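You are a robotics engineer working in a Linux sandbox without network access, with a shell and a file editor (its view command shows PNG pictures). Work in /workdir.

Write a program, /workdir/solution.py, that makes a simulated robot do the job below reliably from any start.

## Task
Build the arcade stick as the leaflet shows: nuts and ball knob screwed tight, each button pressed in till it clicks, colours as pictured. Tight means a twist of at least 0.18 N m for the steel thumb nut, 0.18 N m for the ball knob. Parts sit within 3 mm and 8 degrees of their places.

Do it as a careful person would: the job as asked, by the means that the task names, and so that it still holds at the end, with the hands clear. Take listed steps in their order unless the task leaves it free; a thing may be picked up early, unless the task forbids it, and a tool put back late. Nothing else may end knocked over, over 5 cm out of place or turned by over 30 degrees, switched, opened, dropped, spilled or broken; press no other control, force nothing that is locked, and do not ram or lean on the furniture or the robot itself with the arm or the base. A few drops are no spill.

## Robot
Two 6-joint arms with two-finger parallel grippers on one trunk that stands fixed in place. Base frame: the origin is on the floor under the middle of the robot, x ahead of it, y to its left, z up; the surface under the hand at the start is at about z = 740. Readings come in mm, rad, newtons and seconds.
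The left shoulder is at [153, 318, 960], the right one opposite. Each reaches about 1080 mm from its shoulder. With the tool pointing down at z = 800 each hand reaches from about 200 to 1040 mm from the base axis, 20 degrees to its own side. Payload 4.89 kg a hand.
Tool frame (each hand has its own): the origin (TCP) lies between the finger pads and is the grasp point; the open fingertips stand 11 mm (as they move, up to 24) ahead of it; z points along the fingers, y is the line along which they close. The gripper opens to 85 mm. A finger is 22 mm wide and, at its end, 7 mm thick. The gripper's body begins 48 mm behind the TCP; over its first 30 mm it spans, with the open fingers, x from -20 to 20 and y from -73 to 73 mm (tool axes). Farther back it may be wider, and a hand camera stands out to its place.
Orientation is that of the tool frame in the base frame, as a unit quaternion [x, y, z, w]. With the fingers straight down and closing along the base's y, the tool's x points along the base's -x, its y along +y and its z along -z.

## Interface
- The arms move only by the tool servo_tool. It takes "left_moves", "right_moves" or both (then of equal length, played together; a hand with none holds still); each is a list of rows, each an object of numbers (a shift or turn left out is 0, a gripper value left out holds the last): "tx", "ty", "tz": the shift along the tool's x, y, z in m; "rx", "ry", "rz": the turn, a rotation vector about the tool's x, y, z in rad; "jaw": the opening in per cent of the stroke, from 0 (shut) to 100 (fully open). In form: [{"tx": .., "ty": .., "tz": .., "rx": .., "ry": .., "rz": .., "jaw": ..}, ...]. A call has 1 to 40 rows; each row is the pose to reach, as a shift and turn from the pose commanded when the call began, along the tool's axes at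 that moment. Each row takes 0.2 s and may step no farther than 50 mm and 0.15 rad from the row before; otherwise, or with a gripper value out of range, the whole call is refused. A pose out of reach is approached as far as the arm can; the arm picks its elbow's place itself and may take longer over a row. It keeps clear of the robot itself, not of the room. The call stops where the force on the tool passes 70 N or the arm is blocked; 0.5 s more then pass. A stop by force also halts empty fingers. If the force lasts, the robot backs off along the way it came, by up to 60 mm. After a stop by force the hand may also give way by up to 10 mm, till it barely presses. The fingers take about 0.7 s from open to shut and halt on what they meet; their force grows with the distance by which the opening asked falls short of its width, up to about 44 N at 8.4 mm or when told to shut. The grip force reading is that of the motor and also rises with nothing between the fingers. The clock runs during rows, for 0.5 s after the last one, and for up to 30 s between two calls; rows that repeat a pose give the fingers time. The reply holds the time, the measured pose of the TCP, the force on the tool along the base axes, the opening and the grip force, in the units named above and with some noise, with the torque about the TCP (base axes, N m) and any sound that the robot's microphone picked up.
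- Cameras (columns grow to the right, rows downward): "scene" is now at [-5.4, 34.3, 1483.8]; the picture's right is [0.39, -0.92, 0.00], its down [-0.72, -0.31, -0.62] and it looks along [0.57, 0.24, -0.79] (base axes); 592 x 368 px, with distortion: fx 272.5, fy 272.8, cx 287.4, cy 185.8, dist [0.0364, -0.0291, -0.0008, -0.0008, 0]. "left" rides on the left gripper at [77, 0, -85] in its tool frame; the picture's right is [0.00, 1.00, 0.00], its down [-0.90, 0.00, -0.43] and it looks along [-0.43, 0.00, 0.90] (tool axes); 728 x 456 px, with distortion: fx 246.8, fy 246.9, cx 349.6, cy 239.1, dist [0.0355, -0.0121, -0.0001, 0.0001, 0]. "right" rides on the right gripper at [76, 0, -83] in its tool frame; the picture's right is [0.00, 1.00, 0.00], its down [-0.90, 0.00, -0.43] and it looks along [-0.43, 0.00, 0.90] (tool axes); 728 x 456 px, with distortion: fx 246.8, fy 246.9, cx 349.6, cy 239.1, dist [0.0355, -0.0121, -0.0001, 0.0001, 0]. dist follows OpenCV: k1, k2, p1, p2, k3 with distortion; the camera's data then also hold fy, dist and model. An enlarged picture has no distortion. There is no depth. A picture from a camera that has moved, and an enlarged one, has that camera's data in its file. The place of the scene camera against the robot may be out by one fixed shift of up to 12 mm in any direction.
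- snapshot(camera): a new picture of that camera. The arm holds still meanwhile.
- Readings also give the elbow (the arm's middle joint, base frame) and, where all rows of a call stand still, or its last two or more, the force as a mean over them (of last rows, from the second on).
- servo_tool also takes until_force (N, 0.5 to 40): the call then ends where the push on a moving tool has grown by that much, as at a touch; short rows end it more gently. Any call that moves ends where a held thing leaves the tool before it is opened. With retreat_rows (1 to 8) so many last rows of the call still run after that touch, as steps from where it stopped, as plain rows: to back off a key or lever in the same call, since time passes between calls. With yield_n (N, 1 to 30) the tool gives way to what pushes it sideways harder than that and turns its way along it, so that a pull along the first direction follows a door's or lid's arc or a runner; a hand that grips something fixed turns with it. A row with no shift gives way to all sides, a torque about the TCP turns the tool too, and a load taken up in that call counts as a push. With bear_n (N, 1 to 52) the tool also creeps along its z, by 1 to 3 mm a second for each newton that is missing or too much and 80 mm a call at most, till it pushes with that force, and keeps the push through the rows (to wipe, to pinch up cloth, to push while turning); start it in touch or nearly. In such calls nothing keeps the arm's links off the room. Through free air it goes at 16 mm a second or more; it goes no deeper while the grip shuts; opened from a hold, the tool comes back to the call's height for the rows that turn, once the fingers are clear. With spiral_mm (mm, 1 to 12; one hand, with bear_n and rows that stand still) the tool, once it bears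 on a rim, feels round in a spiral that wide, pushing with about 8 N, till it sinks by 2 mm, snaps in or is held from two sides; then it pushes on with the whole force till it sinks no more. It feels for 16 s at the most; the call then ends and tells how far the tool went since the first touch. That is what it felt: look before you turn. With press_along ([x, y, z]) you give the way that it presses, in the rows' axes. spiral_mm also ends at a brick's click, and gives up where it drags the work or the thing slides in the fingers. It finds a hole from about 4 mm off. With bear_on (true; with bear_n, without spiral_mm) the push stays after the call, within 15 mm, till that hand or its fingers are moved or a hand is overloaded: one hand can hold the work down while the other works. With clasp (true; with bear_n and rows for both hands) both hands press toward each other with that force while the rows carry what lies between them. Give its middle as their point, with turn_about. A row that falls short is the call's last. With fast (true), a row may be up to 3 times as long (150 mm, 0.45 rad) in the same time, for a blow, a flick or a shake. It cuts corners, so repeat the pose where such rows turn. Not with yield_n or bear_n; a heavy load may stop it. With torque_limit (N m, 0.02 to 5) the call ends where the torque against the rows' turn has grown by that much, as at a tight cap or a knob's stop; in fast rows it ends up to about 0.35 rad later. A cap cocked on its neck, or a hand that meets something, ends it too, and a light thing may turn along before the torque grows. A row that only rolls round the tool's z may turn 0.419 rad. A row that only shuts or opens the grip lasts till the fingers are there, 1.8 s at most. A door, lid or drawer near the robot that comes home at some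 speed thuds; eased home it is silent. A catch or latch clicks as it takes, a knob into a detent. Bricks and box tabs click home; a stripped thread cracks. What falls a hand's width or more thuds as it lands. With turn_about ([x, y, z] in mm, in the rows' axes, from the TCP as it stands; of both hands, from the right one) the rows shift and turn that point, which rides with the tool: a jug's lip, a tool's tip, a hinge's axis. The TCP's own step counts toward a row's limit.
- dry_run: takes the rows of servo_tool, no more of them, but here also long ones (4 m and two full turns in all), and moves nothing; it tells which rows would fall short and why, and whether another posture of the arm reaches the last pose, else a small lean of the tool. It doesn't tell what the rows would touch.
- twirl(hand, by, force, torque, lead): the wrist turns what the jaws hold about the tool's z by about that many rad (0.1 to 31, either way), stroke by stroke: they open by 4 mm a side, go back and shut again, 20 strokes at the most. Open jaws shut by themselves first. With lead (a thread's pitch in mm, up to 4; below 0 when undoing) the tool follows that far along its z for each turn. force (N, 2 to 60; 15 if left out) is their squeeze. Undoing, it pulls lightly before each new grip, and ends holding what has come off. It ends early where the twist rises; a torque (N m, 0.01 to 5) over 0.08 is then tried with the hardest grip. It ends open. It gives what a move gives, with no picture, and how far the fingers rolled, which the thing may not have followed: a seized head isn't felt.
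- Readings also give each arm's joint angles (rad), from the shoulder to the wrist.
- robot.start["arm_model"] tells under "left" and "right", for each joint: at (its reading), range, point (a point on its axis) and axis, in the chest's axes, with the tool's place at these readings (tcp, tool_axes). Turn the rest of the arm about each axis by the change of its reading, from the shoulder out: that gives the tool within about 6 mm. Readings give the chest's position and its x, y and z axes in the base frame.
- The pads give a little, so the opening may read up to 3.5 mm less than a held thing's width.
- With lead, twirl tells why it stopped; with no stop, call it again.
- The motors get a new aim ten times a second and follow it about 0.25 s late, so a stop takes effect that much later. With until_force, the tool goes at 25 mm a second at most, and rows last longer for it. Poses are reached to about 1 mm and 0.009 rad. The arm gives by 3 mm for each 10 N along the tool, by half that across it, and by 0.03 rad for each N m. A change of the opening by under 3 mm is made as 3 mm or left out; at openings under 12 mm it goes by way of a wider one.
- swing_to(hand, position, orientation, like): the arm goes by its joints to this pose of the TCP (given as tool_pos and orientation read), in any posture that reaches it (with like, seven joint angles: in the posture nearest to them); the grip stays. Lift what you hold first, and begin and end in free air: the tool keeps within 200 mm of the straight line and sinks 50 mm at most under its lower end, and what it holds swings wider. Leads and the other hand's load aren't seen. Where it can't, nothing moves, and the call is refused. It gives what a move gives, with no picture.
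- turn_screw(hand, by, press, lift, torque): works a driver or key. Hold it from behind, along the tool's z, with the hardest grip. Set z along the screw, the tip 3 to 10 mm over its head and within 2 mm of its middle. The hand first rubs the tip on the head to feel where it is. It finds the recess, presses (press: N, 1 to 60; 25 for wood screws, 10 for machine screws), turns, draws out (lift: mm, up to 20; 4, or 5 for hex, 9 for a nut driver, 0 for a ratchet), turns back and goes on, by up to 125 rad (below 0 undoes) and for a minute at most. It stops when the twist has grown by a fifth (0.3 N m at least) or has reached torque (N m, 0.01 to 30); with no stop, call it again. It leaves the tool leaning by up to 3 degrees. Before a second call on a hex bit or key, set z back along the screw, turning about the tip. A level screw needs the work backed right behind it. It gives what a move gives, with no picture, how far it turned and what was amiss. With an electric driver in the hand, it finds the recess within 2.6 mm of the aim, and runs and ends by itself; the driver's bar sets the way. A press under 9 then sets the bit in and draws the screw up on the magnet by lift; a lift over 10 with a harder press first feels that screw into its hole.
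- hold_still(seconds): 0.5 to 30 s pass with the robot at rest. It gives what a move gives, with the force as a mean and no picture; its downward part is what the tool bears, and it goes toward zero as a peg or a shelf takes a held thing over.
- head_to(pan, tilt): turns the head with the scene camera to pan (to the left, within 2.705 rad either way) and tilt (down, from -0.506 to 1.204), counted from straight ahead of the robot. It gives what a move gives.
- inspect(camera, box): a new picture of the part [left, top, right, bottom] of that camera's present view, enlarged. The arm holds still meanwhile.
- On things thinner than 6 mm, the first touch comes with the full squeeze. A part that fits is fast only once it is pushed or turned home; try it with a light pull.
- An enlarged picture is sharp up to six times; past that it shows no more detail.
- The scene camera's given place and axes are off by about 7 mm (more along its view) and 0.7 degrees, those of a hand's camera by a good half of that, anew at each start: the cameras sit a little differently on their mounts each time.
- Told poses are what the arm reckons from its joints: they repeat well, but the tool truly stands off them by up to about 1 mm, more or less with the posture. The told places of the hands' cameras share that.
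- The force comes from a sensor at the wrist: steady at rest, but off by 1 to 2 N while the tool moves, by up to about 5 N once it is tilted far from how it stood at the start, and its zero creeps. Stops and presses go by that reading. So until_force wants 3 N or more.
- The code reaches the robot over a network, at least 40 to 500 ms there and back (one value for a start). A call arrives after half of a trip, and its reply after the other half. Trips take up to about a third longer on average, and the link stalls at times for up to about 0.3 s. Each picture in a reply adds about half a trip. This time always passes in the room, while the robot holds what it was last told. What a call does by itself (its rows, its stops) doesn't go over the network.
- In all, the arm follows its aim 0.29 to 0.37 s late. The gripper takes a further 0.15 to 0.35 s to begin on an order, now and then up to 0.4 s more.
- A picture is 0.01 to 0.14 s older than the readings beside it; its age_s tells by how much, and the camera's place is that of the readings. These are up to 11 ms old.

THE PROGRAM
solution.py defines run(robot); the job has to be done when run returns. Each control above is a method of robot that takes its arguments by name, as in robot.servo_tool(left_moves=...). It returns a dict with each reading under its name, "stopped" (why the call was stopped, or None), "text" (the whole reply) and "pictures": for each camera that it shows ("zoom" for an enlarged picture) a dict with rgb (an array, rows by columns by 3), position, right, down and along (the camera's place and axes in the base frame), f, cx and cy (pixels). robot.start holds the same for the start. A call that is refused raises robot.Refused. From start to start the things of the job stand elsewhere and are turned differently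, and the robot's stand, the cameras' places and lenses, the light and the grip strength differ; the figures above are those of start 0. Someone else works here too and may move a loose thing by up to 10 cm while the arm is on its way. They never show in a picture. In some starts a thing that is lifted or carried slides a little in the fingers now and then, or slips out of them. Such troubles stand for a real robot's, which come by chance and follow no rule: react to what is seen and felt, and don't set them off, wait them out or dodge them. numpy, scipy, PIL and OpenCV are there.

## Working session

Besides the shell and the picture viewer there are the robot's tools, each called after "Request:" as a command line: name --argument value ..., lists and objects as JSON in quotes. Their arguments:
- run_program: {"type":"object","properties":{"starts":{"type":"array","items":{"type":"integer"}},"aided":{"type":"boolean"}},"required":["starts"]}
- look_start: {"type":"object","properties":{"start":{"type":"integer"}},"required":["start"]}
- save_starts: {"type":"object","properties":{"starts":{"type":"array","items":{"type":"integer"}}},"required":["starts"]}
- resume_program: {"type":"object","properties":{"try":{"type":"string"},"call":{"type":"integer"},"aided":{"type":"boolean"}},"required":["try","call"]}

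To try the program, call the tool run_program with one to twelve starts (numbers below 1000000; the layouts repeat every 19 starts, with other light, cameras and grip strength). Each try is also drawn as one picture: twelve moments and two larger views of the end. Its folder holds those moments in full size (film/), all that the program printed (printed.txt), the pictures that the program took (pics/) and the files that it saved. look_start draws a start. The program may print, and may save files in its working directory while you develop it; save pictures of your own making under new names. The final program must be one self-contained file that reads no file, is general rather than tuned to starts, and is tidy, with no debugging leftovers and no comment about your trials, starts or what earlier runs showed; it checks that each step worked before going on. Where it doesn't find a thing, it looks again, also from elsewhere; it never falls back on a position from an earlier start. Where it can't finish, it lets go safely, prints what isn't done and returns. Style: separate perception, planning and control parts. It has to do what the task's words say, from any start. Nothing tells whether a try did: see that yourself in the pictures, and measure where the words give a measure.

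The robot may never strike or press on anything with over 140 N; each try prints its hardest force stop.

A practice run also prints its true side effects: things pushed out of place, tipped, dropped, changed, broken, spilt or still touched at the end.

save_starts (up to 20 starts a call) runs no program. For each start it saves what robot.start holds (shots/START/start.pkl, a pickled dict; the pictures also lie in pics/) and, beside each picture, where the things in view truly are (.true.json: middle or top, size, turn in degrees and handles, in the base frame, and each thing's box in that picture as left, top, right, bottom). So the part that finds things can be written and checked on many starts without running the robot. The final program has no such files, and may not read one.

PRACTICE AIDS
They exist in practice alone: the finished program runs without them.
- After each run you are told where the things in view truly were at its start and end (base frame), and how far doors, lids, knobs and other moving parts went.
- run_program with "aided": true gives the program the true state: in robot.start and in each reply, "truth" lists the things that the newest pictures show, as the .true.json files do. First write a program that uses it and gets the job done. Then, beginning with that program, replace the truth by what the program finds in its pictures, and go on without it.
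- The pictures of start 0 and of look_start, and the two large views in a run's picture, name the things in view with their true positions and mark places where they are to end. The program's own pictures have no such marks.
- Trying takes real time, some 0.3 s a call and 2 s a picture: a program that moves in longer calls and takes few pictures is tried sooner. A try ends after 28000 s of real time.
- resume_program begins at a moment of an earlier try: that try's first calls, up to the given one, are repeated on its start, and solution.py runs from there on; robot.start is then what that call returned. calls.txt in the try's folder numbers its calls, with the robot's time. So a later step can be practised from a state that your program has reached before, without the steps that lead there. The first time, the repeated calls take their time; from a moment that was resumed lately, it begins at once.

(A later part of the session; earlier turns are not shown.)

Request:
run_program --starts '[0,1,2,3,5,6,7,8,9,10,11,12]' --aided true

```text
start 0: the program ran to its end; ended at 935 s after 297 calls; force stops 0; side effects: none; picture: runs/012_start0/film.png
truly, at the start (base frame, mm): arcade stick case middle [464.0, 452.0, 780.0], turned 12.0 degrees; lever unit middle [450.0, 671.0, 776.0], turned 89.0 degrees; shaft sleeve middle [747.0, 717.0, 767.0], turned 20.0 degrees; dust washer middle [607.0, 669.0, 765.0], turned -90.0 degrees; steel thumb nut middle [692.0, 789.0, 759.0], turned -143.0 degrees; steel thumb nut middle [519.0, 619.0, 759.0], turned 94.0 degrees; ball knob middle [730.0, 534.0, 768.0], turned 36.0 degrees; blue arcade button middle [646.0, 35.0, 766.0], turned 79.0 degrees; red arcade button middle [615.0, -30.0, 754.0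], turned -8.0 degrees; yellow arcade button middle [633.0, 186.0, 766.0], turned 159.0 degrees; green arcade button middle [568.0, 195.0, 766.0], turned 117.0 degrees; green arcade button middle [519.0, -42.0, 754.0], turned -141.0 degrees; yellow arcade button middle [714.0, 115.0, 766.0], turned -11.0 degrees; red arcade button middle [707.0, 50.0, 766.0], turned 140.0 degrees; blue arcade button middle [458.0, 58.0, 756.0], turned -54.0 degrees; small white button middle [484.0, 196.0, 766.0], turned -96.0 degrees
truly, at the end (base frame, mm): arcade stick case middle [463.0, 452.0, 780.0], turned 12.0 degrees; lever unit middle [372.0, 428.0, 801.0], turned 12.0 degrees; shaft sleeve middle [372.0, 428.0, 811.0], turned 3.0 degrees; dust washer middle [373.0, 428.0, 798.0], turned -120.0 degrees; steel thumb nut middle [363.0, 473.0, 804.0], turned -49.0 degrees; steel thumb nut middle [382.0, 383.0, 805.0], turned 10.0 degrees; ball knob middle [370.0, 428.0, 842.0], turned 45.0 degrees; blue arcade button middle [646.0, 35.0, 766.0], turned 79.0 degrees; red arcade button middle [615.0, -30.0, 754.0], turned -8.0 degrees; yellow arcade button middle [633.0, 186.0, 766.0], turned 159.0 degrees; green arcade button middle [568.0, 195.0, 766.0], turned 117.0 degrees; green arcade button middle [519.0, -42.0, 754.0], turned -141.0 degrees; yellow arcade button middle [714.0, 116.0, 766.0], turned -11.0 degrees; red arcade button middle [707.0, 51.0, 766.0], turned 140.0 degrees; blue arcade button middle [458.0, 58.0, 756.0], turned -54.0 degrees; small white button middle [485.0, 525.0, 793.0], turned 68.0 degrees
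[497 s c122 p30] PRINT shaft sleeve: stopped in row 8 (left hand): the held thing left the tool; the commanded pose is now the measured one
[906 s c277 p57] PRINT white button: the white button is not as it was seen
[912 s c281 p59] PRINT white button: the white button is not as it was seen
[918 s c285 p61] PRINT white button: the white button is not as it was seen
[923 s c289 p63] PRINT white button: the white button is not as it was seen
[929 s c293 p65] PRINT white button: the white button is not as it was seen
[934 s c297 p67] PRINT white button: the white button is not as it was seen
[934 s c297 p67] PRINT FAILED Lost('the white button could not be set in its place')
[934 s c297 p67] PRINT end 8

start 1: the program ran to its end; ended at 1275 s after 454 calls; force stops 0; side effects: none; picture: runs/012_start1/film.png
truly, at the start (base frame, mm): arcade stick case middle [574.0, 374.0, 782.0], turned 23.0 degrees; lever unit middle [774.0, 690.0, 788.0], turned -60.0 degrees; shaft sleeve middle [544.0, 571.0, 767.0], turned -97.0 degrees; dust washer middle [671.0, 619.0, 765.0], turned -90.0 degrees; steel thumb nut middle [555.0, 664.0, 759.0], turned -51.0 degrees; steel thumb nut middle [510.0, 614.0, 747.0], turned 69.0 degrees; ball knob middle [662.0, 788.0, 756.0], turned -155.0 degrees; blue arcade button middle [614.0, 120.0, 766.0], turned 167.0 degrees; red arcade button middle [834.0, -80.0, 754.0], turned 60.0 degrees; yellow arcade button middle [787.0, 168.0, 766.0], turned -59.0 degrees; green arcade button middle [506.0, -60.0, 754.0], turned -95.0 degrees; green arcade button middle [788.0, 247.0, 766.0], turned 42.0 degrees; yellow arcade button middle [590.0, -87.0, 754.0], turned 86.0 degrees; red arcade button middle [681.0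, 157.0, 766.0], turned -47.0 degrees; blue arcade button middle [509.0, 6.0, 756.0], turned -77.0 degrees; small white button middle [834.0, 69.0, 766.0], turned -110.0 degrees
truly, at the end (base frame, mm): arcade stick case middle [574.0, 374.0, 782.0], turned 23.0 degrees; lever unit middle [490.0, 334.0, 804.0], turned -157.0 degrees; shaft sleeve middle [489.0, 334.0, 815.0], turned -172.0 degrees; dust washer middle [490.0, 334.0, 802.0], turned -90.0 degrees; steel thumb nut middle [473.0, 377.0, 807.0], turned -126.0 degrees; steel thumb nut middle [508.0, 292.0, 808.0], turned -37.0 degrees; ball knob middle [489.0, 334.0, 846.0], turned 114.0 degrees; blue arcade button middle [569.0, 377.0, 794.0], turned -164.0 degrees; red arcade button middle [654.0, 375.0, 797.0], turned -133.0 degrees; yellow arcade button middle [640.0, 419.0, 796.0], turned -59.0 degrees; green arcade button middle [583.0, 333.0, 794.0], turned -158.0 degrees; green arcade button middle [680.0, 430.0, 798.0], turned 40.0 degrees; yellow arcade button middle [616.0, 360.0, 795.0], turned 69.0 degrees; red arcade button middle [602.0, 404.0, 795.0], turned -47.0 degrees; blue arcade button middle [509.0, 6.0, 756.0], turned -77.0 degrees; small white button middle [620.0, 465.0, 795.0], turned -94.0 degrees
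[1246 s c434 p84] PRINT blue button: the blue button is not as it was seen
[1252 s c438 p86] PRINT blue button: the blue button is not as it was seen
[1257 s c442 p88] PRINT blue button: the blue button is not as it was seen
[1263 s c446 p90] PRINT blue button: the blue button is not as it was seen
[1268 s c450 p92] PRINT blue button: the blue button is not as it was seen
[1274 s c454 p94] PRINT blue button: the blue button is not as it was seen
[1274 s c454 p94] PRINT FAILED Lost('the blue button could not be set in its place')
[1274 s c454 p94] PRINT end 16

start 2: the program ran to its end; ended at 1307 s after 461 calls; force stops 0; side effects: none; picture: runs/012_start2/film.png
truly, at the start (base frame, mm): arcade stick case middle [611.0, 394.0, 785.0], turned -90.0 degrees; lever unit middle [753.0, 716.0, 788.0], turned 4.0 degrees; shaft sleeve middle [633.0, 804.0, 755.0], turned 82.0 degrees; dust washer middle [621.0, 669.0, 765.0], turned -90.0 degrees; steel thumb nut middle [480.0, 533.0, 752.0], turned -57.0 degrees; steel thumb nut middle [583.0, 773.0, 759.0], turned -99.0 degrees; ball knob middle [498.0, 729.0, 768.0], turned 37.0 degrees; blue arcade button middle [594.0, 69.0, 766.0], turned 165.0 degrees; red arcade button middle [451.0, 319.0, 754.0], turned -10.0 degrees; yellow arcade button middle [740.0, -40.0, 754.0], turned 6.0 degrees; green arcade button middle [519.0, 104.0, 766.0], turned -119.0 degrees; green arcade button middle [731.0, 516.0, 766.0], turned -159.0 degrees; yellow arcade button middle [468.0, 121.0, 754.0], turned -17.0 degrees; red arcade button middle [528.0, 213.0, 766.0], turned -88.0 degrees; blue arcade button middle [474.0, -17.0, 754.0], turned 129.0 degrees; small white button middle [586.0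, 180.0, 766.0], turned -95.0 degrees
truly, at the end (base frame, mm): arcade stick case middle [612.0, 394.0, 785.0], turned -90.0 degrees; lever unit middle [607.0, 486.0, 810.0], turned 90.0 degrees; shaft sleeve middle [607.0, 485.0, 821.0], turned 83.0 degrees; dust washer middle [608.0, 486.0, 807.0], turned -75.0 degrees; steel thumb nut middle [653.0, 486.0, 813.0], turned -97.0 degrees; steel thumb nut middle [561.0, 486.0, 813.0], turned -125.0 degrees; ball knob middle [607.0, 486.0, 852.0], turned -62.0 degrees; blue arcade button middle [616.0, 398.0, 797.0], turned -164.0 degrees; red arcade button middle [582.0, 320.0, 797.0], turned 125.0 degrees; yellow arcade button middle [582.0, 361.0, 797.0], turned 19.0 degrees; green arcade button middle [622.0, 275.0, 797.0], turned -100.0 degrees; green arcade button middle [570.0, 402.0, 797.0], turned -8.0 degrees; yellow arcade button middle [628.0, 316.0, 797.0], turned 90.0 degrees; red arcade button middle [628.0, 357.0, 797.0], turned -72.0 degrees; blue arcade button middle [576.0, 279.0, 797.0], turned 111.0 degrees; small white button middle [678.0, 357.0, 797.0], turned -53.0 degrees
[1306 s c461 p86] PRINT end 17

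start 3: the program ran to its end; ended at 186 s after 81 calls; force stops 0; side effects: none; picture: runs/012_start3/film.png
truly, at the start (base frame, mm): arcade stick case middle [571.0, 387.0, 782.0], turned 9.0 degrees; lever unit middle [745.0, 657.0, 788.0], turned -156.0 degrees; shaft sleeve middle [527.0, 603.0, 755.0], turned -116.0 degrees; dust washer middle [671.0, 669.0, 765.0], turned -90.0 degrees; steel thumb nut middle [745.0, 822.0, 747.0], turned 113.0 degrees; steel thumb nut middle [525.0, 702.0, 747.0], turned -145.0 degrees; ball knob middle [618.0, 543.0, 768.0], turned -99.0 degrees; blue arcade button middle [711.0, 97.0, 766.0], turned -104.0 degrees; red arcade button middle [593.0, 65.0, 766.0], turned 173.0 degrees; yellow arcade button middle [869.0, 108.0, 754.0], turned 55.0 degrees; green arcade button middle [660.0, -37.0, 754.0], turned 155.0 degrees; green arcade button middle [776.0, 161.0, 766.0], turned 106.0 degrees; yellow arcade button middle [526.0, 219.0, 754.0], turned -108.0 degrees; red arcade button middle [816.0, -56.0, 754.0], turned -19.0 degrees; blue arcade button middle [776.0, 57.0, 766.0], turned 24.0 degrees; small white button middle [794.0, 489.0, 766.0], turned 84.0 degrees
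truly, at the end (base frame, mm): arcade stick case middle [571.0, 387.0, 782.0], turned 9.0 degrees; lever unit middle [480.0, 367.0, 804.0], turned 9.0 degrees; shaft sleeve middle [527.0, 603.0, 755.0], turned -116.0 degrees; dust washer middle [671.0, 669.0, 765.0], turned -90.0 degrees; steel thumb nut middle [632.0, 576.0, 759.0], turned 34.0 degrees; steel thumb nut middle [304.0, 988.0, 750.0], turned 152.0 degrees; ball knob middle [618.0, 543.0, 768.0], turned -99.0 degrees; blue arcade button middle [711.0, 97.0, 766.0], turned -104.0 degrees; red arcade button middle [593.0, 65.0, 766.0], turned 173.0 degrees; yellow arcade button middle [869.0, 108.0, 754.0], turned 55.0 degrees; green arcade button middle [660.0, -37.0, 754.0], turned 155.0 degrees; green arcade button middle [776.0, 161.0, 766.0], turned 106.0 degrees; yellow arcade button middle [526.0, 219.0, 754.0], turned -108.0 degrees; red arcade button middle [816.0, -56.0, 754.0], turned -19.0 degrees; blue arcade button middle [776.0, 57.0, 766.0], turned 24.0 degrees; small white button middle [794.0, 489.0, 766.0], turned 84.0 degrees
[123 s c58 p21] PRINT thumb nut: stopped in row 2 (left hand): the held thing left the tool; the commanded pose is now the measured one
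[145 s c68 p23] PRINT thumb nut: stopped in row 18 (left hand): the held thing left the tool; the commanded pose is now the measured one
[157 s c73 p25] PRINT thumb nut: the thumb nut lies where the fingers cannot take it
[173 s c77 p27] PRINT thumb nut: the thumb nut lies where the fingers cannot take it
[180 s c79 p28] PRINT thumb nut: the thumb nut lies where the fingers cannot take it
[185 s c81 p29] PRINT thumb nut: the thumb nut lies where the fingers cannot take it
[185 s c81 p29] PRINT FAILED Lost('the thumb nut could not be set in its place')
[185 s c81 p29] PRINT end 1

start 5: the program ran to its end; ended at 1389 s after 462 calls; force stops 0; side effects: none; picture: runs/012_start5/film.png
truly, at the start (base frame, mm): arcade stick case middle [459.0, 297.0, 782.0], turned -97.0 degrees; lever unit middle [631.0, 499.0, 788.0], turned -90.0 degrees; shaft sleeve middle [656.0, 725.0, 755.0], turned -55.0 degrees; dust washer middle [571.0, 569.0, 765.0], turned -90.0 degrees; steel thumb nut middle [541.0, 708.0, 747.0], turned 112.0 degrees; steel thumb nut middle [670.0, 576.0, 759.0], turned 59.0 degrees; ball knob middle [715.0, 714.0, 756.0], turned -129.0 degrees; blue arcade button middle [396.0, -87.0, 754.0], turned 94.0 degrees; red arcade button middle [474.0, 22.0, 766.0], turned 147.0 degrees; yellow arcade button middle [648.0, 37.0, 766.0], turned -153.0 degrees; green arcade button middle [457.0, 99.0, 766.0], turned -111.0 degrees; green arcade button middle [717.0, 47.0, 766.0], turned 121.0 degrees; yellow arcade button middle [643.0, -22.0, 766.0], turned -87.0 degrees; red arcade button middle [634.0, 102.0, 766.0], turned -23.0 degrees; blue arcade button middle [589.0, -142.0, 754.0], turned -14.0 degrees; small white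 button middle [558.0, 24.0, 766.0], turned -93.0 degrees
truly, at the end (base frame, mm): arcade stick case middle [459.0, 297.0, 782.0], turned -97.0 degrees; lever unit middle [463.0, 389.0, 807.0], turned -97.0 degrees; shaft sleeve middle [462.0, 389.0, 818.0], turned 19.0 degrees; dust washer middle [462.0, 389.0, 805.0], turned -75.0 degrees; steel thumb nut middle [509.0, 383.0, 814.0], turned 46.0 degrees; steel thumb nut middle [418.0, 394.0, 808.0], turned 160.0 degrees; ball knob middle [460.0, 389.0, 849.0], turned -166.0 degrees; blue arcade button middle [409.0, 187.0, 791.0], turned 82.0 degrees; red arcade button middle [420.0, 227.0, 791.0], turned 177.0 degrees; yellow arcade button middle [465.0, 218.0, 794.0], turned -136.0 degrees; green arcade button middle [454.0, 178.0, 793.0], turned -95.0 degrees; green arcade button middle [417.0, 310.0, 791.0], turned 75.0 degrees; yellow arcade button middle [424.0, 268.0, 792.0], turned 34.0 degrees; red arcade button middle [470.0, 258.0, 794.0], turned -11.0 degrees; blue arcade button middle [463.0, 300.0, 794.0], turned 33.0 degrees; small white button middle [509.0, 171.0, 797.0], turned -79.0 degrees
[932 s c227 p58] PRINT white button: the white button is not as it was seen
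[1389 s c462 p98] PRINT end 17

start 6: the program did not end by itself; ended at 45427 s after 34274 calls; force stops 1, the hardest at 70 N; side effects: none; picture: runs/012_start6/film.png
truly, at the start (base frame, mm): arcade stick case middle [579.0, 401.0, 780.0], turned 163.0 degrees; lever unit middle [823.0, 394.0, 788.0], turned 9.0 degrees; shaft sleeve middle [665.0, 585.0, 767.0], turned -79.0 degrees; dust washer middle [721.0, 669.0, 765.0], turned -90.0 degrees; steel thumb nut middle [835.0, 723.0, 759.0], turned -114.0 degrees; steel thumb nut middle [656.0, 623.0, 759.0], turned -82.0 degrees; ball knob middle [716.0, 827.0, 756.0], turned -24.0 degrees; blue arcade button middle [851.0, 80.0, 766.0], turned 28.0 degrees; red arcade button middle [662.0, 63.0, 766.0], turned 77.0 degrees; yellow arcade button middle [567.0, 164.0, 756.0], turned -98.0 degrees; green arcade button middle [823.0, 201.0, 766.0], turned -101.0 degrees; green arcade button middle [629.0, 159.0, 766.0], turned -67.0 degrees; yellow arcade button middle [789.0, -44.0, 754.0], turned -14.0 degrees; red arcade button middle [678.0, -4.0, 766.0], turned 92.0 degrees; blue arcade button middle [751.0, 75.0, 766.0], turned 97.0 degrees; small white button middle [575.0, 40.0, 753.0], turned 78.0 degrees
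truly, at the end (base frame, mm): arcade stick case middle [579.0, 401.0, 780.0], turned 163.0 degrees; lever unit middle [823.0, 394.0, 788.0], turned 9.0 degrees; shaft sleeve middle [665.0, 585.0, 767.0], turned -79.0 degrees; dust washer middle [721.0, 669.0, 765.0], turned -90.0 degrees; steel thumb nut middle [835.0, 723.0, 759.0], turned -114.0 degrees; steel thumb nut middle [656.0, 623.0, 759.0], turned -82.0 degrees; ball knob middle [716.0, 827.0, 756.0], turned -24.0 degrees; blue arcade button middle [851.0, 80.0, 766.0], turned 28.0 degrees; red arcade button middle [662.0, 63.0, 766.0], turned 77.0 degrees; yellow arcade button middle [567.0, 164.0, 756.0], turned -98.0 degrees; green arcade button middle [823.0, 201.0, 766.0], turned -101.0 degrees; green arcade button middle [629.0, 159.0, 766.0], turned -67.0 degrees; yellow arcade button middle [789.0, -44.0, 754.0], turned -14.0 degrees; red arcade button middle [678.0, -4.0, 766.0], turned 92.0 degrees; blue arcade button middle [751.0, 75.0, 766.0], turned 97.0 degrees; small white button middle [575.0, 40.0, 753.0], turned 78.0 degrees
[611 s c176 p81] PRINT lever unit: the lever unit is not as it was seen

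start 7: the program ran to its end; ended at 1133 s after 436 calls; force stops 0; side effects: none; picture: runs/012_start7/film.png
truly, at the start (base frame, mm): arcade stick case middle [611.0, 394.0, 785.0], turned -90.0 degrees; lever unit middle [765.0, 684.0, 788.0], turned 167.0 degrees; shaft sleeve middle [638.0, 727.0, 767.0], turned 96.0 degrees; dust washer middle [621.0, 669.0, 765.0], turned -90.0 degrees; steel thumb nut middle [738.0, 476.0, 759.0], turned -65.0 degrees; steel thumb nut middle [470.0, 539.0, 747.0], turned -51.0 degrees; ball knob middle [469.0, 722.0, 756.0], turned -157.0 degrees; blue arcade button middle [789.0, 101.0, 766.0], turned -111.0 degrees; red arcade button middle [431.0, 69.0, 754.0], turned 4.0 degrees; yellow arcade button middle [700.0, 30.0, 766.0], turned -70.0 degrees; green arcade button middle [674.0, 191.0, 766.0], turned -33.0 degrees; green arcade button middle [595.0, 57.0, 766.0], turned -116.0 degrees; yellow arcade button middle [515.0, 205.0, 766.0], turned 142.0 degrees; red arcade button middle [456.0, 132.0, 754.0], turned -24.0 degrees; blue arcade button middle [496.0, -40.0, 756.0], turned 0.0 degrees; small white button middle [769.0, 3.0, 766.0], turned -21.0 degrees
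truly, at the end (base frame, mm): arcade stick case middle [611.0, 394.0, 785.0], turned -90.0 degrees; lever unit middle [605.0, 486.0, 810.0], turned -90.0 degrees; shaft sleeve middle [605.0, 486.0, 821.0], turned -114.0 degrees; dust washer middle [605.0, 486.0, 807.0], turned -75.0 degrees; steel thumb nut middle [651.0, 487.0, 813.0], turned -22.0 degrees; steel thumb nut middle [559.0, 486.0, 813.0], turned -121.0 degrees; ball knob middle [605.0, 486.0, 852.0], turned 92.0 degrees; blue arcade button middle [615.0, 398.0, 797.0], turned -82.0 degrees; red arcade button middle [420.0, 80.0, 756.0], turned -61.0 degrees; yellow arcade button middle [581.0, 361.0, 797.0], turned 66.0 degrees; green arcade button middle [621.0, 276.0, 797.0], turned -17.0 degrees; green arcade button middle [569.0, 402.0, 797.0], turned -143.0 degrees; yellow arcade button middle [627.0, 317.0, 797.0], turned 157.0 degrees; red arcade button middle [627.0, 358.0, 797.0], turned 5.0 degrees; blue arcade button middle [496.0, -40.0, 756.0], turned 0.0 degrees; small white button middle [677.0, 317.0, 797.0], turned -5.0 degrees
[1069 s c400 p77] PRINT red button: the red button is not as it was seen
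[1076 s c404 p79] PRINT red button: the red button is not as it was seen
[1082 s c408 p81] PRINT red button: the red button is not as it was seen
[1089 s c412 p83] PRINT red button: the red button is not as it was seen
[1096 s c416 p85] PRINT red button: the red button is not as it was seen
[1132 s c436 p89] PRINT red button: the red button is not as it was seen
[1132 s c436 p89] PRINT FAILED Lost('the red button could not be set in its place')
[1132 s c436 p89] PRINT end 15

start 8: the program ran to its end; ended at 5462 s after 1600 calls; force stops 13, the hardest at 142 N; side effects: none; picture: runs/012_start8/film.png
truly, at the start (base frame, mm): arcade stick case middle [761.0, 344.0, 785.0], turned -90.0 degrees; lever unit middle [930.0, 604.0, 788.0], turned -95.0 degrees; shaft sleeve middle [889.0, 761.0, 755.0], turned 75.0 degrees; dust washer middle [771.0, 619.0, 765.0], turned -90.0 degrees; steel thumb nut middle [873.0, 728.0, 759.0], turned -117.0 degrees; steel thumb nut middle [898.0, 419.0, 759.0], turned 125.0 degrees; ball knob middle [777.0, 806.0, 756.0], turned -74.0 degrees; blue arcade button middle [617.0, 91.0, 754.0], turned -119.0 degrees; red arcade button middle [910.0, 45.0, 766.0], turned 151.0 degrees; yellow arcade button middle [671.0, 122.0, 766.0], turned -176.0 degrees; green arcade button middle [867.0, -37.0, 766.0], turned -80.0 degrees; green arcade button middle [612.0, 331.0, 756.0], turned -88.0 degrees; yellow arcade button middle [748.0, -79.0, 754.0], turned -61.0 degrees; red arcade button middle [698.0, 170.0, 766.0], turned -91.0 degrees; blue arcade button middle [616.0, 261.0, 759.0], turned -112.0 degrees; small white button middle [781.0, 179.0, 766.0], turned 175.0 degrees
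truly, at the end (base frame, mm): arcade stick case middle [761.0, 344.0, 785.0], turned -90.0 degrees; lever unit middle [930.0, 604.0, 788.0], turned -95.0 degrees; dust washer middle [771.0, 619.0, 765.0], turned -90.0 degrees; steel thumb nut middle [898.0, 419.0, 759.0], turned 125.0 degrees; ball knob middle [777.0, 806.0, 756.0], turned -74.0 degrees; blue arcade button middle [617.0, 91.0, 754.0], turned -119.0 degrees; red arcade button middle [910.0, 45.0, 766.0], turned 151.0 degrees; yellow arcade button middle [671.0, 122.0, 766.0], turned -176.0 degrees; green arcade button middle [867.0, -37.0, 766.0], turned -80.0 degrees; green arcade button middle [612.0, 331.0, 756.0], turned -88.0 degrees; yellow arcade button middle [748.0, -79.0, 754.0], turned -61.0 degrees; red arcade button middle [698.0, 170.0, 766.0], turned -91.0 degrees; blue arcade button middle [616.0, 261.0, 759.0], turned -112.0 degrees; small white button middle [781.0, 179.0, 766.0], turned 175.0 degrees; small white button middle [680.0, -70.0, 754.0], turned -77.0 degrees; small white button middle [605.0, -33.0, 753.0], turned 92.0 degrees
[208 s c75 p34] PRINT lever unit: the hand did not get where it was sent
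[335 s c116 p54] PRINT lever unit: the lever unit is not as it was seen
[760 s c229 p110] PRINT lever unit: the lever unit is not as it was seen
[2118 s c636 p307] PRINT lever unit: the hand did not get where it was sent
[3671 s c1087 p521] PRINT lever unit: the lever unit is not as it was seen
[5462 s c1600 p768] PRINT lever unit: the lever unit is not as it was seen
[5462 s c1600 p768] PRINT FAILED Lost('the lever unit could not be set in its place')
[5462 s c1600 p768] PRINT end 0

start 9: the program ran to its end; ended at 2019 s after 1337 calls; force stops 54, the hardest at 349 N; side effects: none; picture: runs/012_start9/film.png
truly, at the start (base frame, mm): arcade stick case middle [711.0, 394.0, 785.0], turned -90.0 degrees; lever unit middle [564.0, 371.0, 776.0], turned 8.0 degrees; shaft sleeve middle [634.0, 630.0, 767.0], turned -119.0 degrees; dust washer middle [721.0, 669.0, 765.0], turned -90.0 degrees; steel thumb nut middle [876.0, 736.0, 759.0], turned -95.0 degrees; steel thumb nut middle [554.0, 712.0, 747.0], turned 92.0 degrees; ball knob middle [826.0, 700.0, 768.0], turned -2.0 degrees; blue arcade button middle [568.0, 185.0, 754.0], turned -29.0 degrees; red arcade button middle [569.0, -3.0, 756.0], turned 57.0 degrees; yellow arcade button middle [554.0, 52.0, 754.0], turned -19.0 degrees; green arcade button middle [757.0, -27.0, 754.0], turned -3.0 degrees; green arcade button middle [841.0, 310.0, 766.0], turned -15.0 degrees; yellow arcade button middle [618.0, 115.0, 766.0], turned 2.0 degrees; red arcade button middle [817.0, 33.0, 766.0], turned 60.0 degrees; blue arcade button middle [907.0, 39.0, 754.0], turned -24.0 degrees; small white button middle [727.0, 122.0, 766.0], turned 120.0 degrees
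truly, at the end (base frame, mm): arcade stick case middle [711.0, 394.0, 785.0], turned -90.0 degrees; lever unit middle [564.0, 371.0, 776.0], turned 8.0 degrees; shaft sleeve middle [634.0, 630.0, 767.0], turned -119.0 degrees; dust washer middle [721.0, 669.0, 765.0], turned -90.0 degrees; steel thumb nut middle [876.0, 736.0, 759.0], turned -95.0 degrees; steel thumb nut middle [554.0, 712.0, 747.0], turned 92.0 degrees; ball knob middle [826.0, 700.0, 768.0], turned -2.0 degrees; blue arcade button middle [568.0, 185.0, 754.0], turned -29.0 degrees; red arcade button middle [569.0, -3.0, 756.0], turned 57.0 degrees; yellow arcade button middle [554.0, 52.0, 754.0], turned -19.0 degrees; green arcade button middle [757.0, -27.0, 754.0], turned -3.0 degrees; green arcade button middle [841.0, 310.0, 766.0], turned -15.0 degrees; yellow arcade button middle [618.0, 115.0, 766.0], turned 2.0 degrees; red arcade button middle [817.0, 33.0, 766.0], turned 60.0 degrees; blue arcade button middle [907.0, 39.0, 754.0], turned -24.0 degrees; small white button middle [727.0, 122.0, 766.0], turned 120.0 degrees
[584 s c478 p77] PRINT lever unit: the lever unit is not as it was seen
[2018 s c1337 p366] PRINT FAILED Lost('no lever unit was found')
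[2018 s c1337 p366] PRINT end 0

start 10: the program ran to its end; ended at 417 s after 148 calls; force stops 0; side effects: none; picture: runs/012_start10/film.png
truly, at the start (base frame, mm): arcade stick case middle [625.0, 457.0, 782.0], turned -48.0 degrees; lever unit middle [807.0, 895.0, 776.0], turned -105.0 degrees; shaft sleeve middle [918.0, 746.0, 767.0], turned 38.0 degrees; dust washer middle [771.0, 719.0, 765.0], turned -90.0 degrees; steel thumb nut middle [894.0, 601.0, 759.0], turned 175.0 degrees; steel thumb nut middle [926.0, 837.0, 759.0], turned 169.0 degrees; ball knob middle [594.0, 667.0, 756.0], turned 98.0 degrees; blue arcade button middle [616.0, 139.0, 759.0], turned -148.0 degrees; red arcade button middle [942.0, 27.0, 754.0], turned -78.0 degrees; yellow arcade button middle [626.0, 65.0, 754.0], turned -59.0 degrees; green arcade button middle [887.0, 329.0, 766.0], turned 60.0 degrees; green arcade button middle [678.0, 241.0, 766.0], turned 61.0 degrees; yellow arcade button middle [749.0, 206.0, 766.0], turned 21.0 degrees; red arcade button middle [613.0, 240.0, 754.0], turned 44.0 degrees; blue arcade button middle [893.0, 389.0, 766.0], turned -57.0 degrees; small white button middle [933.0, 194.0, 766.0], turned 44.0 degrees
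truly, at the end (base frame, mm): 
[341 s c103 p29] PRINT thumb nut: stopped in row 2 (left hand): the held thing left the tool; the commanded pose is now the measured one
[401 s c140 p47] PRINT thumb nut: the thumb nut lies where the fingers cannot take it
[406 s c142 p48] PRINT thumb nut: the thumb nut lies where the fingers cannot take it
[409 s c144 p49] PRINT thumb nut: the thumb nut lies where the fingers cannot take it
[412 s c146 p50] PRINT thumb nut: the thumb nut lies where the fingers cannot take it
[416 s c148 p51] PRINT thumb nut: the thumb nut lies where the fingers cannot take it
[416 s c148 p51] PRINT FAILED Lost('the thumb nut could not be set in its place')
[416 s c148 p51] PRINT end 2

start 11: the program ran to its end; ended at 666 s after 212 calls; force stops 0; side effects: none; picture: runs/012_start11/film.png
truly, at the start (base frame, mm): arcade stick case middle [661.0, 444.0, 785.0], turned -90.0 degrees; lever unit middle [555.0, 713.0, 788.0], turned 101.0 degrees; shaft sleeve middle [732.0, 810.0, 767.0], turned -19.0 degrees; dust washer middle [671.0, 719.0, 765.0], turned -90.0 degrees; steel thumb nut middle [515.0, 640.0, 747.0], turned -43.0 degrees; steel thumb nut middle [566.0, 804.0, 759.0], turned -61.0 degrees; ball knob middle [590.0, 898.0, 756.0], turned -48.0 degrees; blue arcade button middle [858.0, 95.0, 754.0], turned -51.0 degrees; red arcade button middle [746.0, 177.0, 766.0], turned 101.0 degrees; yellow arcade button middle [745.0, 5.0, 754.0], turned -173.0 degrees; green arcade button middle [524.0, 278.0, 754.0], turned 98.0 degrees; green arcade button middle [522.0, 389.0, 759.0], turned 127.0 degrees; yellow arcade button middle [509.0, 132.0, 756.0], turned 80.0 degrees; red arcade button middle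 [675.0, 98.0, 766.0], turned -90.0 degrees; blue arcade button middle [621.0, 240.0, 766.0], turned 49.0 degrees; small white button middle [685.0, 204.0, 766.0], turned 165.0 degrees
truly, at the end (base frame, mm): arcade stick case middle [661.0, 444.0, 785.0], turned -90.0 degrees; lever unit middle [656.0, 537.0, 810.0], turned 90.0 degrees; shaft sleeve middle [656.0, 537.0, 821.0], turned 167.0 degrees; dust washer middle [656.0, 537.0, 807.0], turned -75.0 degrees; steel thumb nut middle [610.0, 536.0, 813.0], turned 75.0 degrees; steel thumb nut middle [702.0, 536.0, 813.0], turned -22.0 degrees; ball knob middle [665.0, 449.0, 809.0], turned -176.0 degrees; blue arcade button middle [858.0, 95.0, 754.0], turned -51.0 degrees; red arcade button middle [746.0, 177.0, 766.0], turned 100.0 degrees; yellow arcade button middle [745.0, 5.0, 754.0], turned -173.0 degrees; green arcade button middle [524.0, 278.0, 754.0], turned 98.0 degrees; green arcade button middle [525.0, 389.0, 754.0], turned 131.0 degrees; yellow arcade button middle [509.0, 132.0, 756.0], turned 80.0 degrees; red arcade button middle [675.0, 98.0, 766.0], turned -90.0 degrees; blue arcade button middle [621.0, 240.0, 766.0], turned 49.0 degrees; small white button middle [685.0, 204.0, 766.0], turned 165.0 degrees
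[665 s c212 p44] PRINT FAILED Lost('the ball knob is not tight')
[665 s c212 p44] PRINT end 5

start 12: the program ran to its end; ended at 1408 s after 498 calls; force stops 0; side effects: none; picture: runs/012_start12/film.png
truly, at the start (base frame, mm): arcade stick case middle [649.0, 345.0, 781.0], turned 29.0 degrees; lever unit middle [902.0, 776.0, 776.0], turned -167.0 degrees; shaft sleeve middle [843.0, 634.0, 767.0], turned 1.0 degrees; dust washer middle [771.0, 619.0, 765.0], turned -90.0 degrees; steel thumb nut middle [680.0, 560.0, 759.0], turned -22.0 degrees; steel thumb nut middle [898.0, 519.0, 759.0], turned -127.0 degrees; ball knob middle [642.0, 571.0, 768.0], turned -109.0 degrees; blue arcade button middle [802.0, -73.0, 754.0], turned 84.0 degrees; red arcade button middle [601.0, 136.0, 754.0], turned 38.0 degrees; yellow arcade button middle [700.0, 27.0, 766.0], turned 146.0 degrees; green arcade button middle [839.0, 6.0, 766.0], turned -166.0 degrees; green arcade button middle [958.0, 26.0, 754.0], turned 95.0 degrees; yellow arcade button middle [890.0, 279.0, 766.0], turned -19.0 degrees; red arcade button middle [784.0, 146.0, 766.0], turned -55.0 degrees; blue arcade button middle [619.0, -2.0, 756.0], turned 125.0 degrees; small white button middle [696.0, 159.0, 766.0], turned -169.0 degrees
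truly, at the end (base frame, mm): arcade stick case middle [649.0, 345.0, 781.0], turned 28.0 degrees; lever unit middle [569.0, 297.0, 802.0], turned -152.0 degrees; dust washer middle [568.0, 298.0, 799.0], turned -75.0 degrees; steel thumb nut middle [591.0, 257.0, 807.0], turned -161.0 degrees; steel thumb nut middle [547.0, 337.0, 804.0], turned -179.0 degrees; ball knob middle [567.0, 297.0, 844.0], turned 150.0 degrees; blue arcade button middle [643.0, 347.0, 793.0], turned 143.0 degrees; red arcade button middle [673.0, 377.0, 794.0], turned -7.0 degrees; yellow arcade button middle [692.0, 334.0, 795.0], turned 132.0 degrees; green arcade button middle [748.0, 411.0, 799.0], turned 162.0 degrees; green arcade button middle [661.0, 304.0, 794.0], turned 57.0 degrees; yellow arcade button middle [709.0, 396.0, 796.0], turned -54.0 degrees; red arcade button middle [728.0, 354.0, 797.0], turned 96.0 degrees; blue arcade button middle [619.0, -2.0, 756.0], turned 125.0 degrees; small white button middle [650.0, 421.0, 793.0], turned -97.0 degrees; small white button middle [722.0, 460.0, 797.0], turned -21.0 degrees
[1181 s c375 p75] PRINT green button: stopped in row 1 (left hand): the held thing left the tool; the commanded pose is now the measured one
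[1376 s c478 p94] PRINT blue button: the blue button is not as it was seen
[1382 s c482 p96] PRINT blue button: the blue button is not as it was seen
[1389 s c486 p98] PRINT blue button: the blue button is not as it was seen
[1395 s c490 p100] PRINT blue button: the blue button is not as it was seen
[1401 s c494 p102] PRINT blue button: the blue button is not as it was seen
[1407 s c498 p104] PRINT blue button: the blue button is not as it was seen
[1407 s c498 p104] PRINT FAILED Lost('the blue button could not be set in its place')
[1407 s c498 p104] PRINT end 16
```

```bash
cd /workdir && ls runs | tail -14 && du -sh runs/012_start6
df -h /workdir | tail -1
```

```text
011_start2
011_start4
012_start0
012_start1
012_start10
012_start11
012_start12
012_start2
012_start3
012_start5
012_start6
012_start7
012_start8
012_start9
36M	runs/012_start6
/dev/vda        252G  3.0G   79G   4% /
```

```bash
cd /workdir && ls runs/012_start6 runs/012_start8 | head -30; ls runs/012_start6/pics | wc -l; head -c 3000 runs/012_start6/printed.txt; echo; sed -n 1,60p runs/012_start6/calls.txt | cut -c1-160; tail -5 runs/012_start6/calls.txt | cut -c1-200
```

```text
runs/012_start6:
calls.txt
film
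film.png
pics
printed.txt
solution.py

runs/012_start8:
calls.txt
film
film.png
log.txt
pics
printed.txt
rec.pkl
solution.py
170
[611 s c176 p81] PRINT lever unit: the lever unit is not as it was seen

1 3.5 s servo_tool
2 5.4 s servo_tool
3 5.8 s inspect
4 11.8 s servo_tool
5 12.2 s inspect
6 15.7 s servo_tool
7 16.1 s inspect
8 19.7 s servo_tool
9 20.1 s inspect
10 23.9 s servo_tool
11 24.3 s inspect
12 27.6 s servo_tool
13 28.0 s inspect
14 31.9 s servo_tool
15 32.4 s inspect
16 39.1 s servo_tool
17 41.1 s servo_tool
18 41.6 s inspect
19 45.0 s servo_tool
20 45.4 s inspect
21 54.8 s servo_tool
22 55.2 s inspect
23 60.4 s servo_tool
24 60.7 s inspect
25 68.8 s servo_tool
26 69.2 s inspect
27 72.9 s servo_tool
28 73.3 s inspect
29 81.2 s servo_tool
30 83.7 s servo_tool
31 84.1 s inspect
32 89.7 s servo_tool
33 91.8 s servo_tool
34 93.6 s servo_tool
35 94.0 s inspect
36 98.1 s servo_tool
37 98.5 s inspect
38 108.7 s servo_tool
39 109.1 s inspect
40 115.5 s servo_tool
41 115.9 s inspect
42 122.6 s servo_tool
43 123.0 s inspect
44 128.4 s servo_tool
45 128.8 s inspect
46 137.7 s servo_tool
47 138.1 s inspect
48 144.3 s servo_tool
49 144.8 s inspect
50 148.6 s servo_tool
51 149.0 s inspect
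52 154.1 s servo_tool
53 154.6 s inspect
54 158.4 s servo_tool
55 158.9 s inspect
56 165.9 s servo_tool
57 166.4 s inspect
58 175.5 s servo_tool
59 175.9 s inspect
60 184.6 s servo_tool
34270 45421.4 s servo_tool
34271 45422.7 s servo_tool
34272 45424.1 s servo_tool
34273 45425.4 s servo_tool
34274 45426.8 s servo_tool
```

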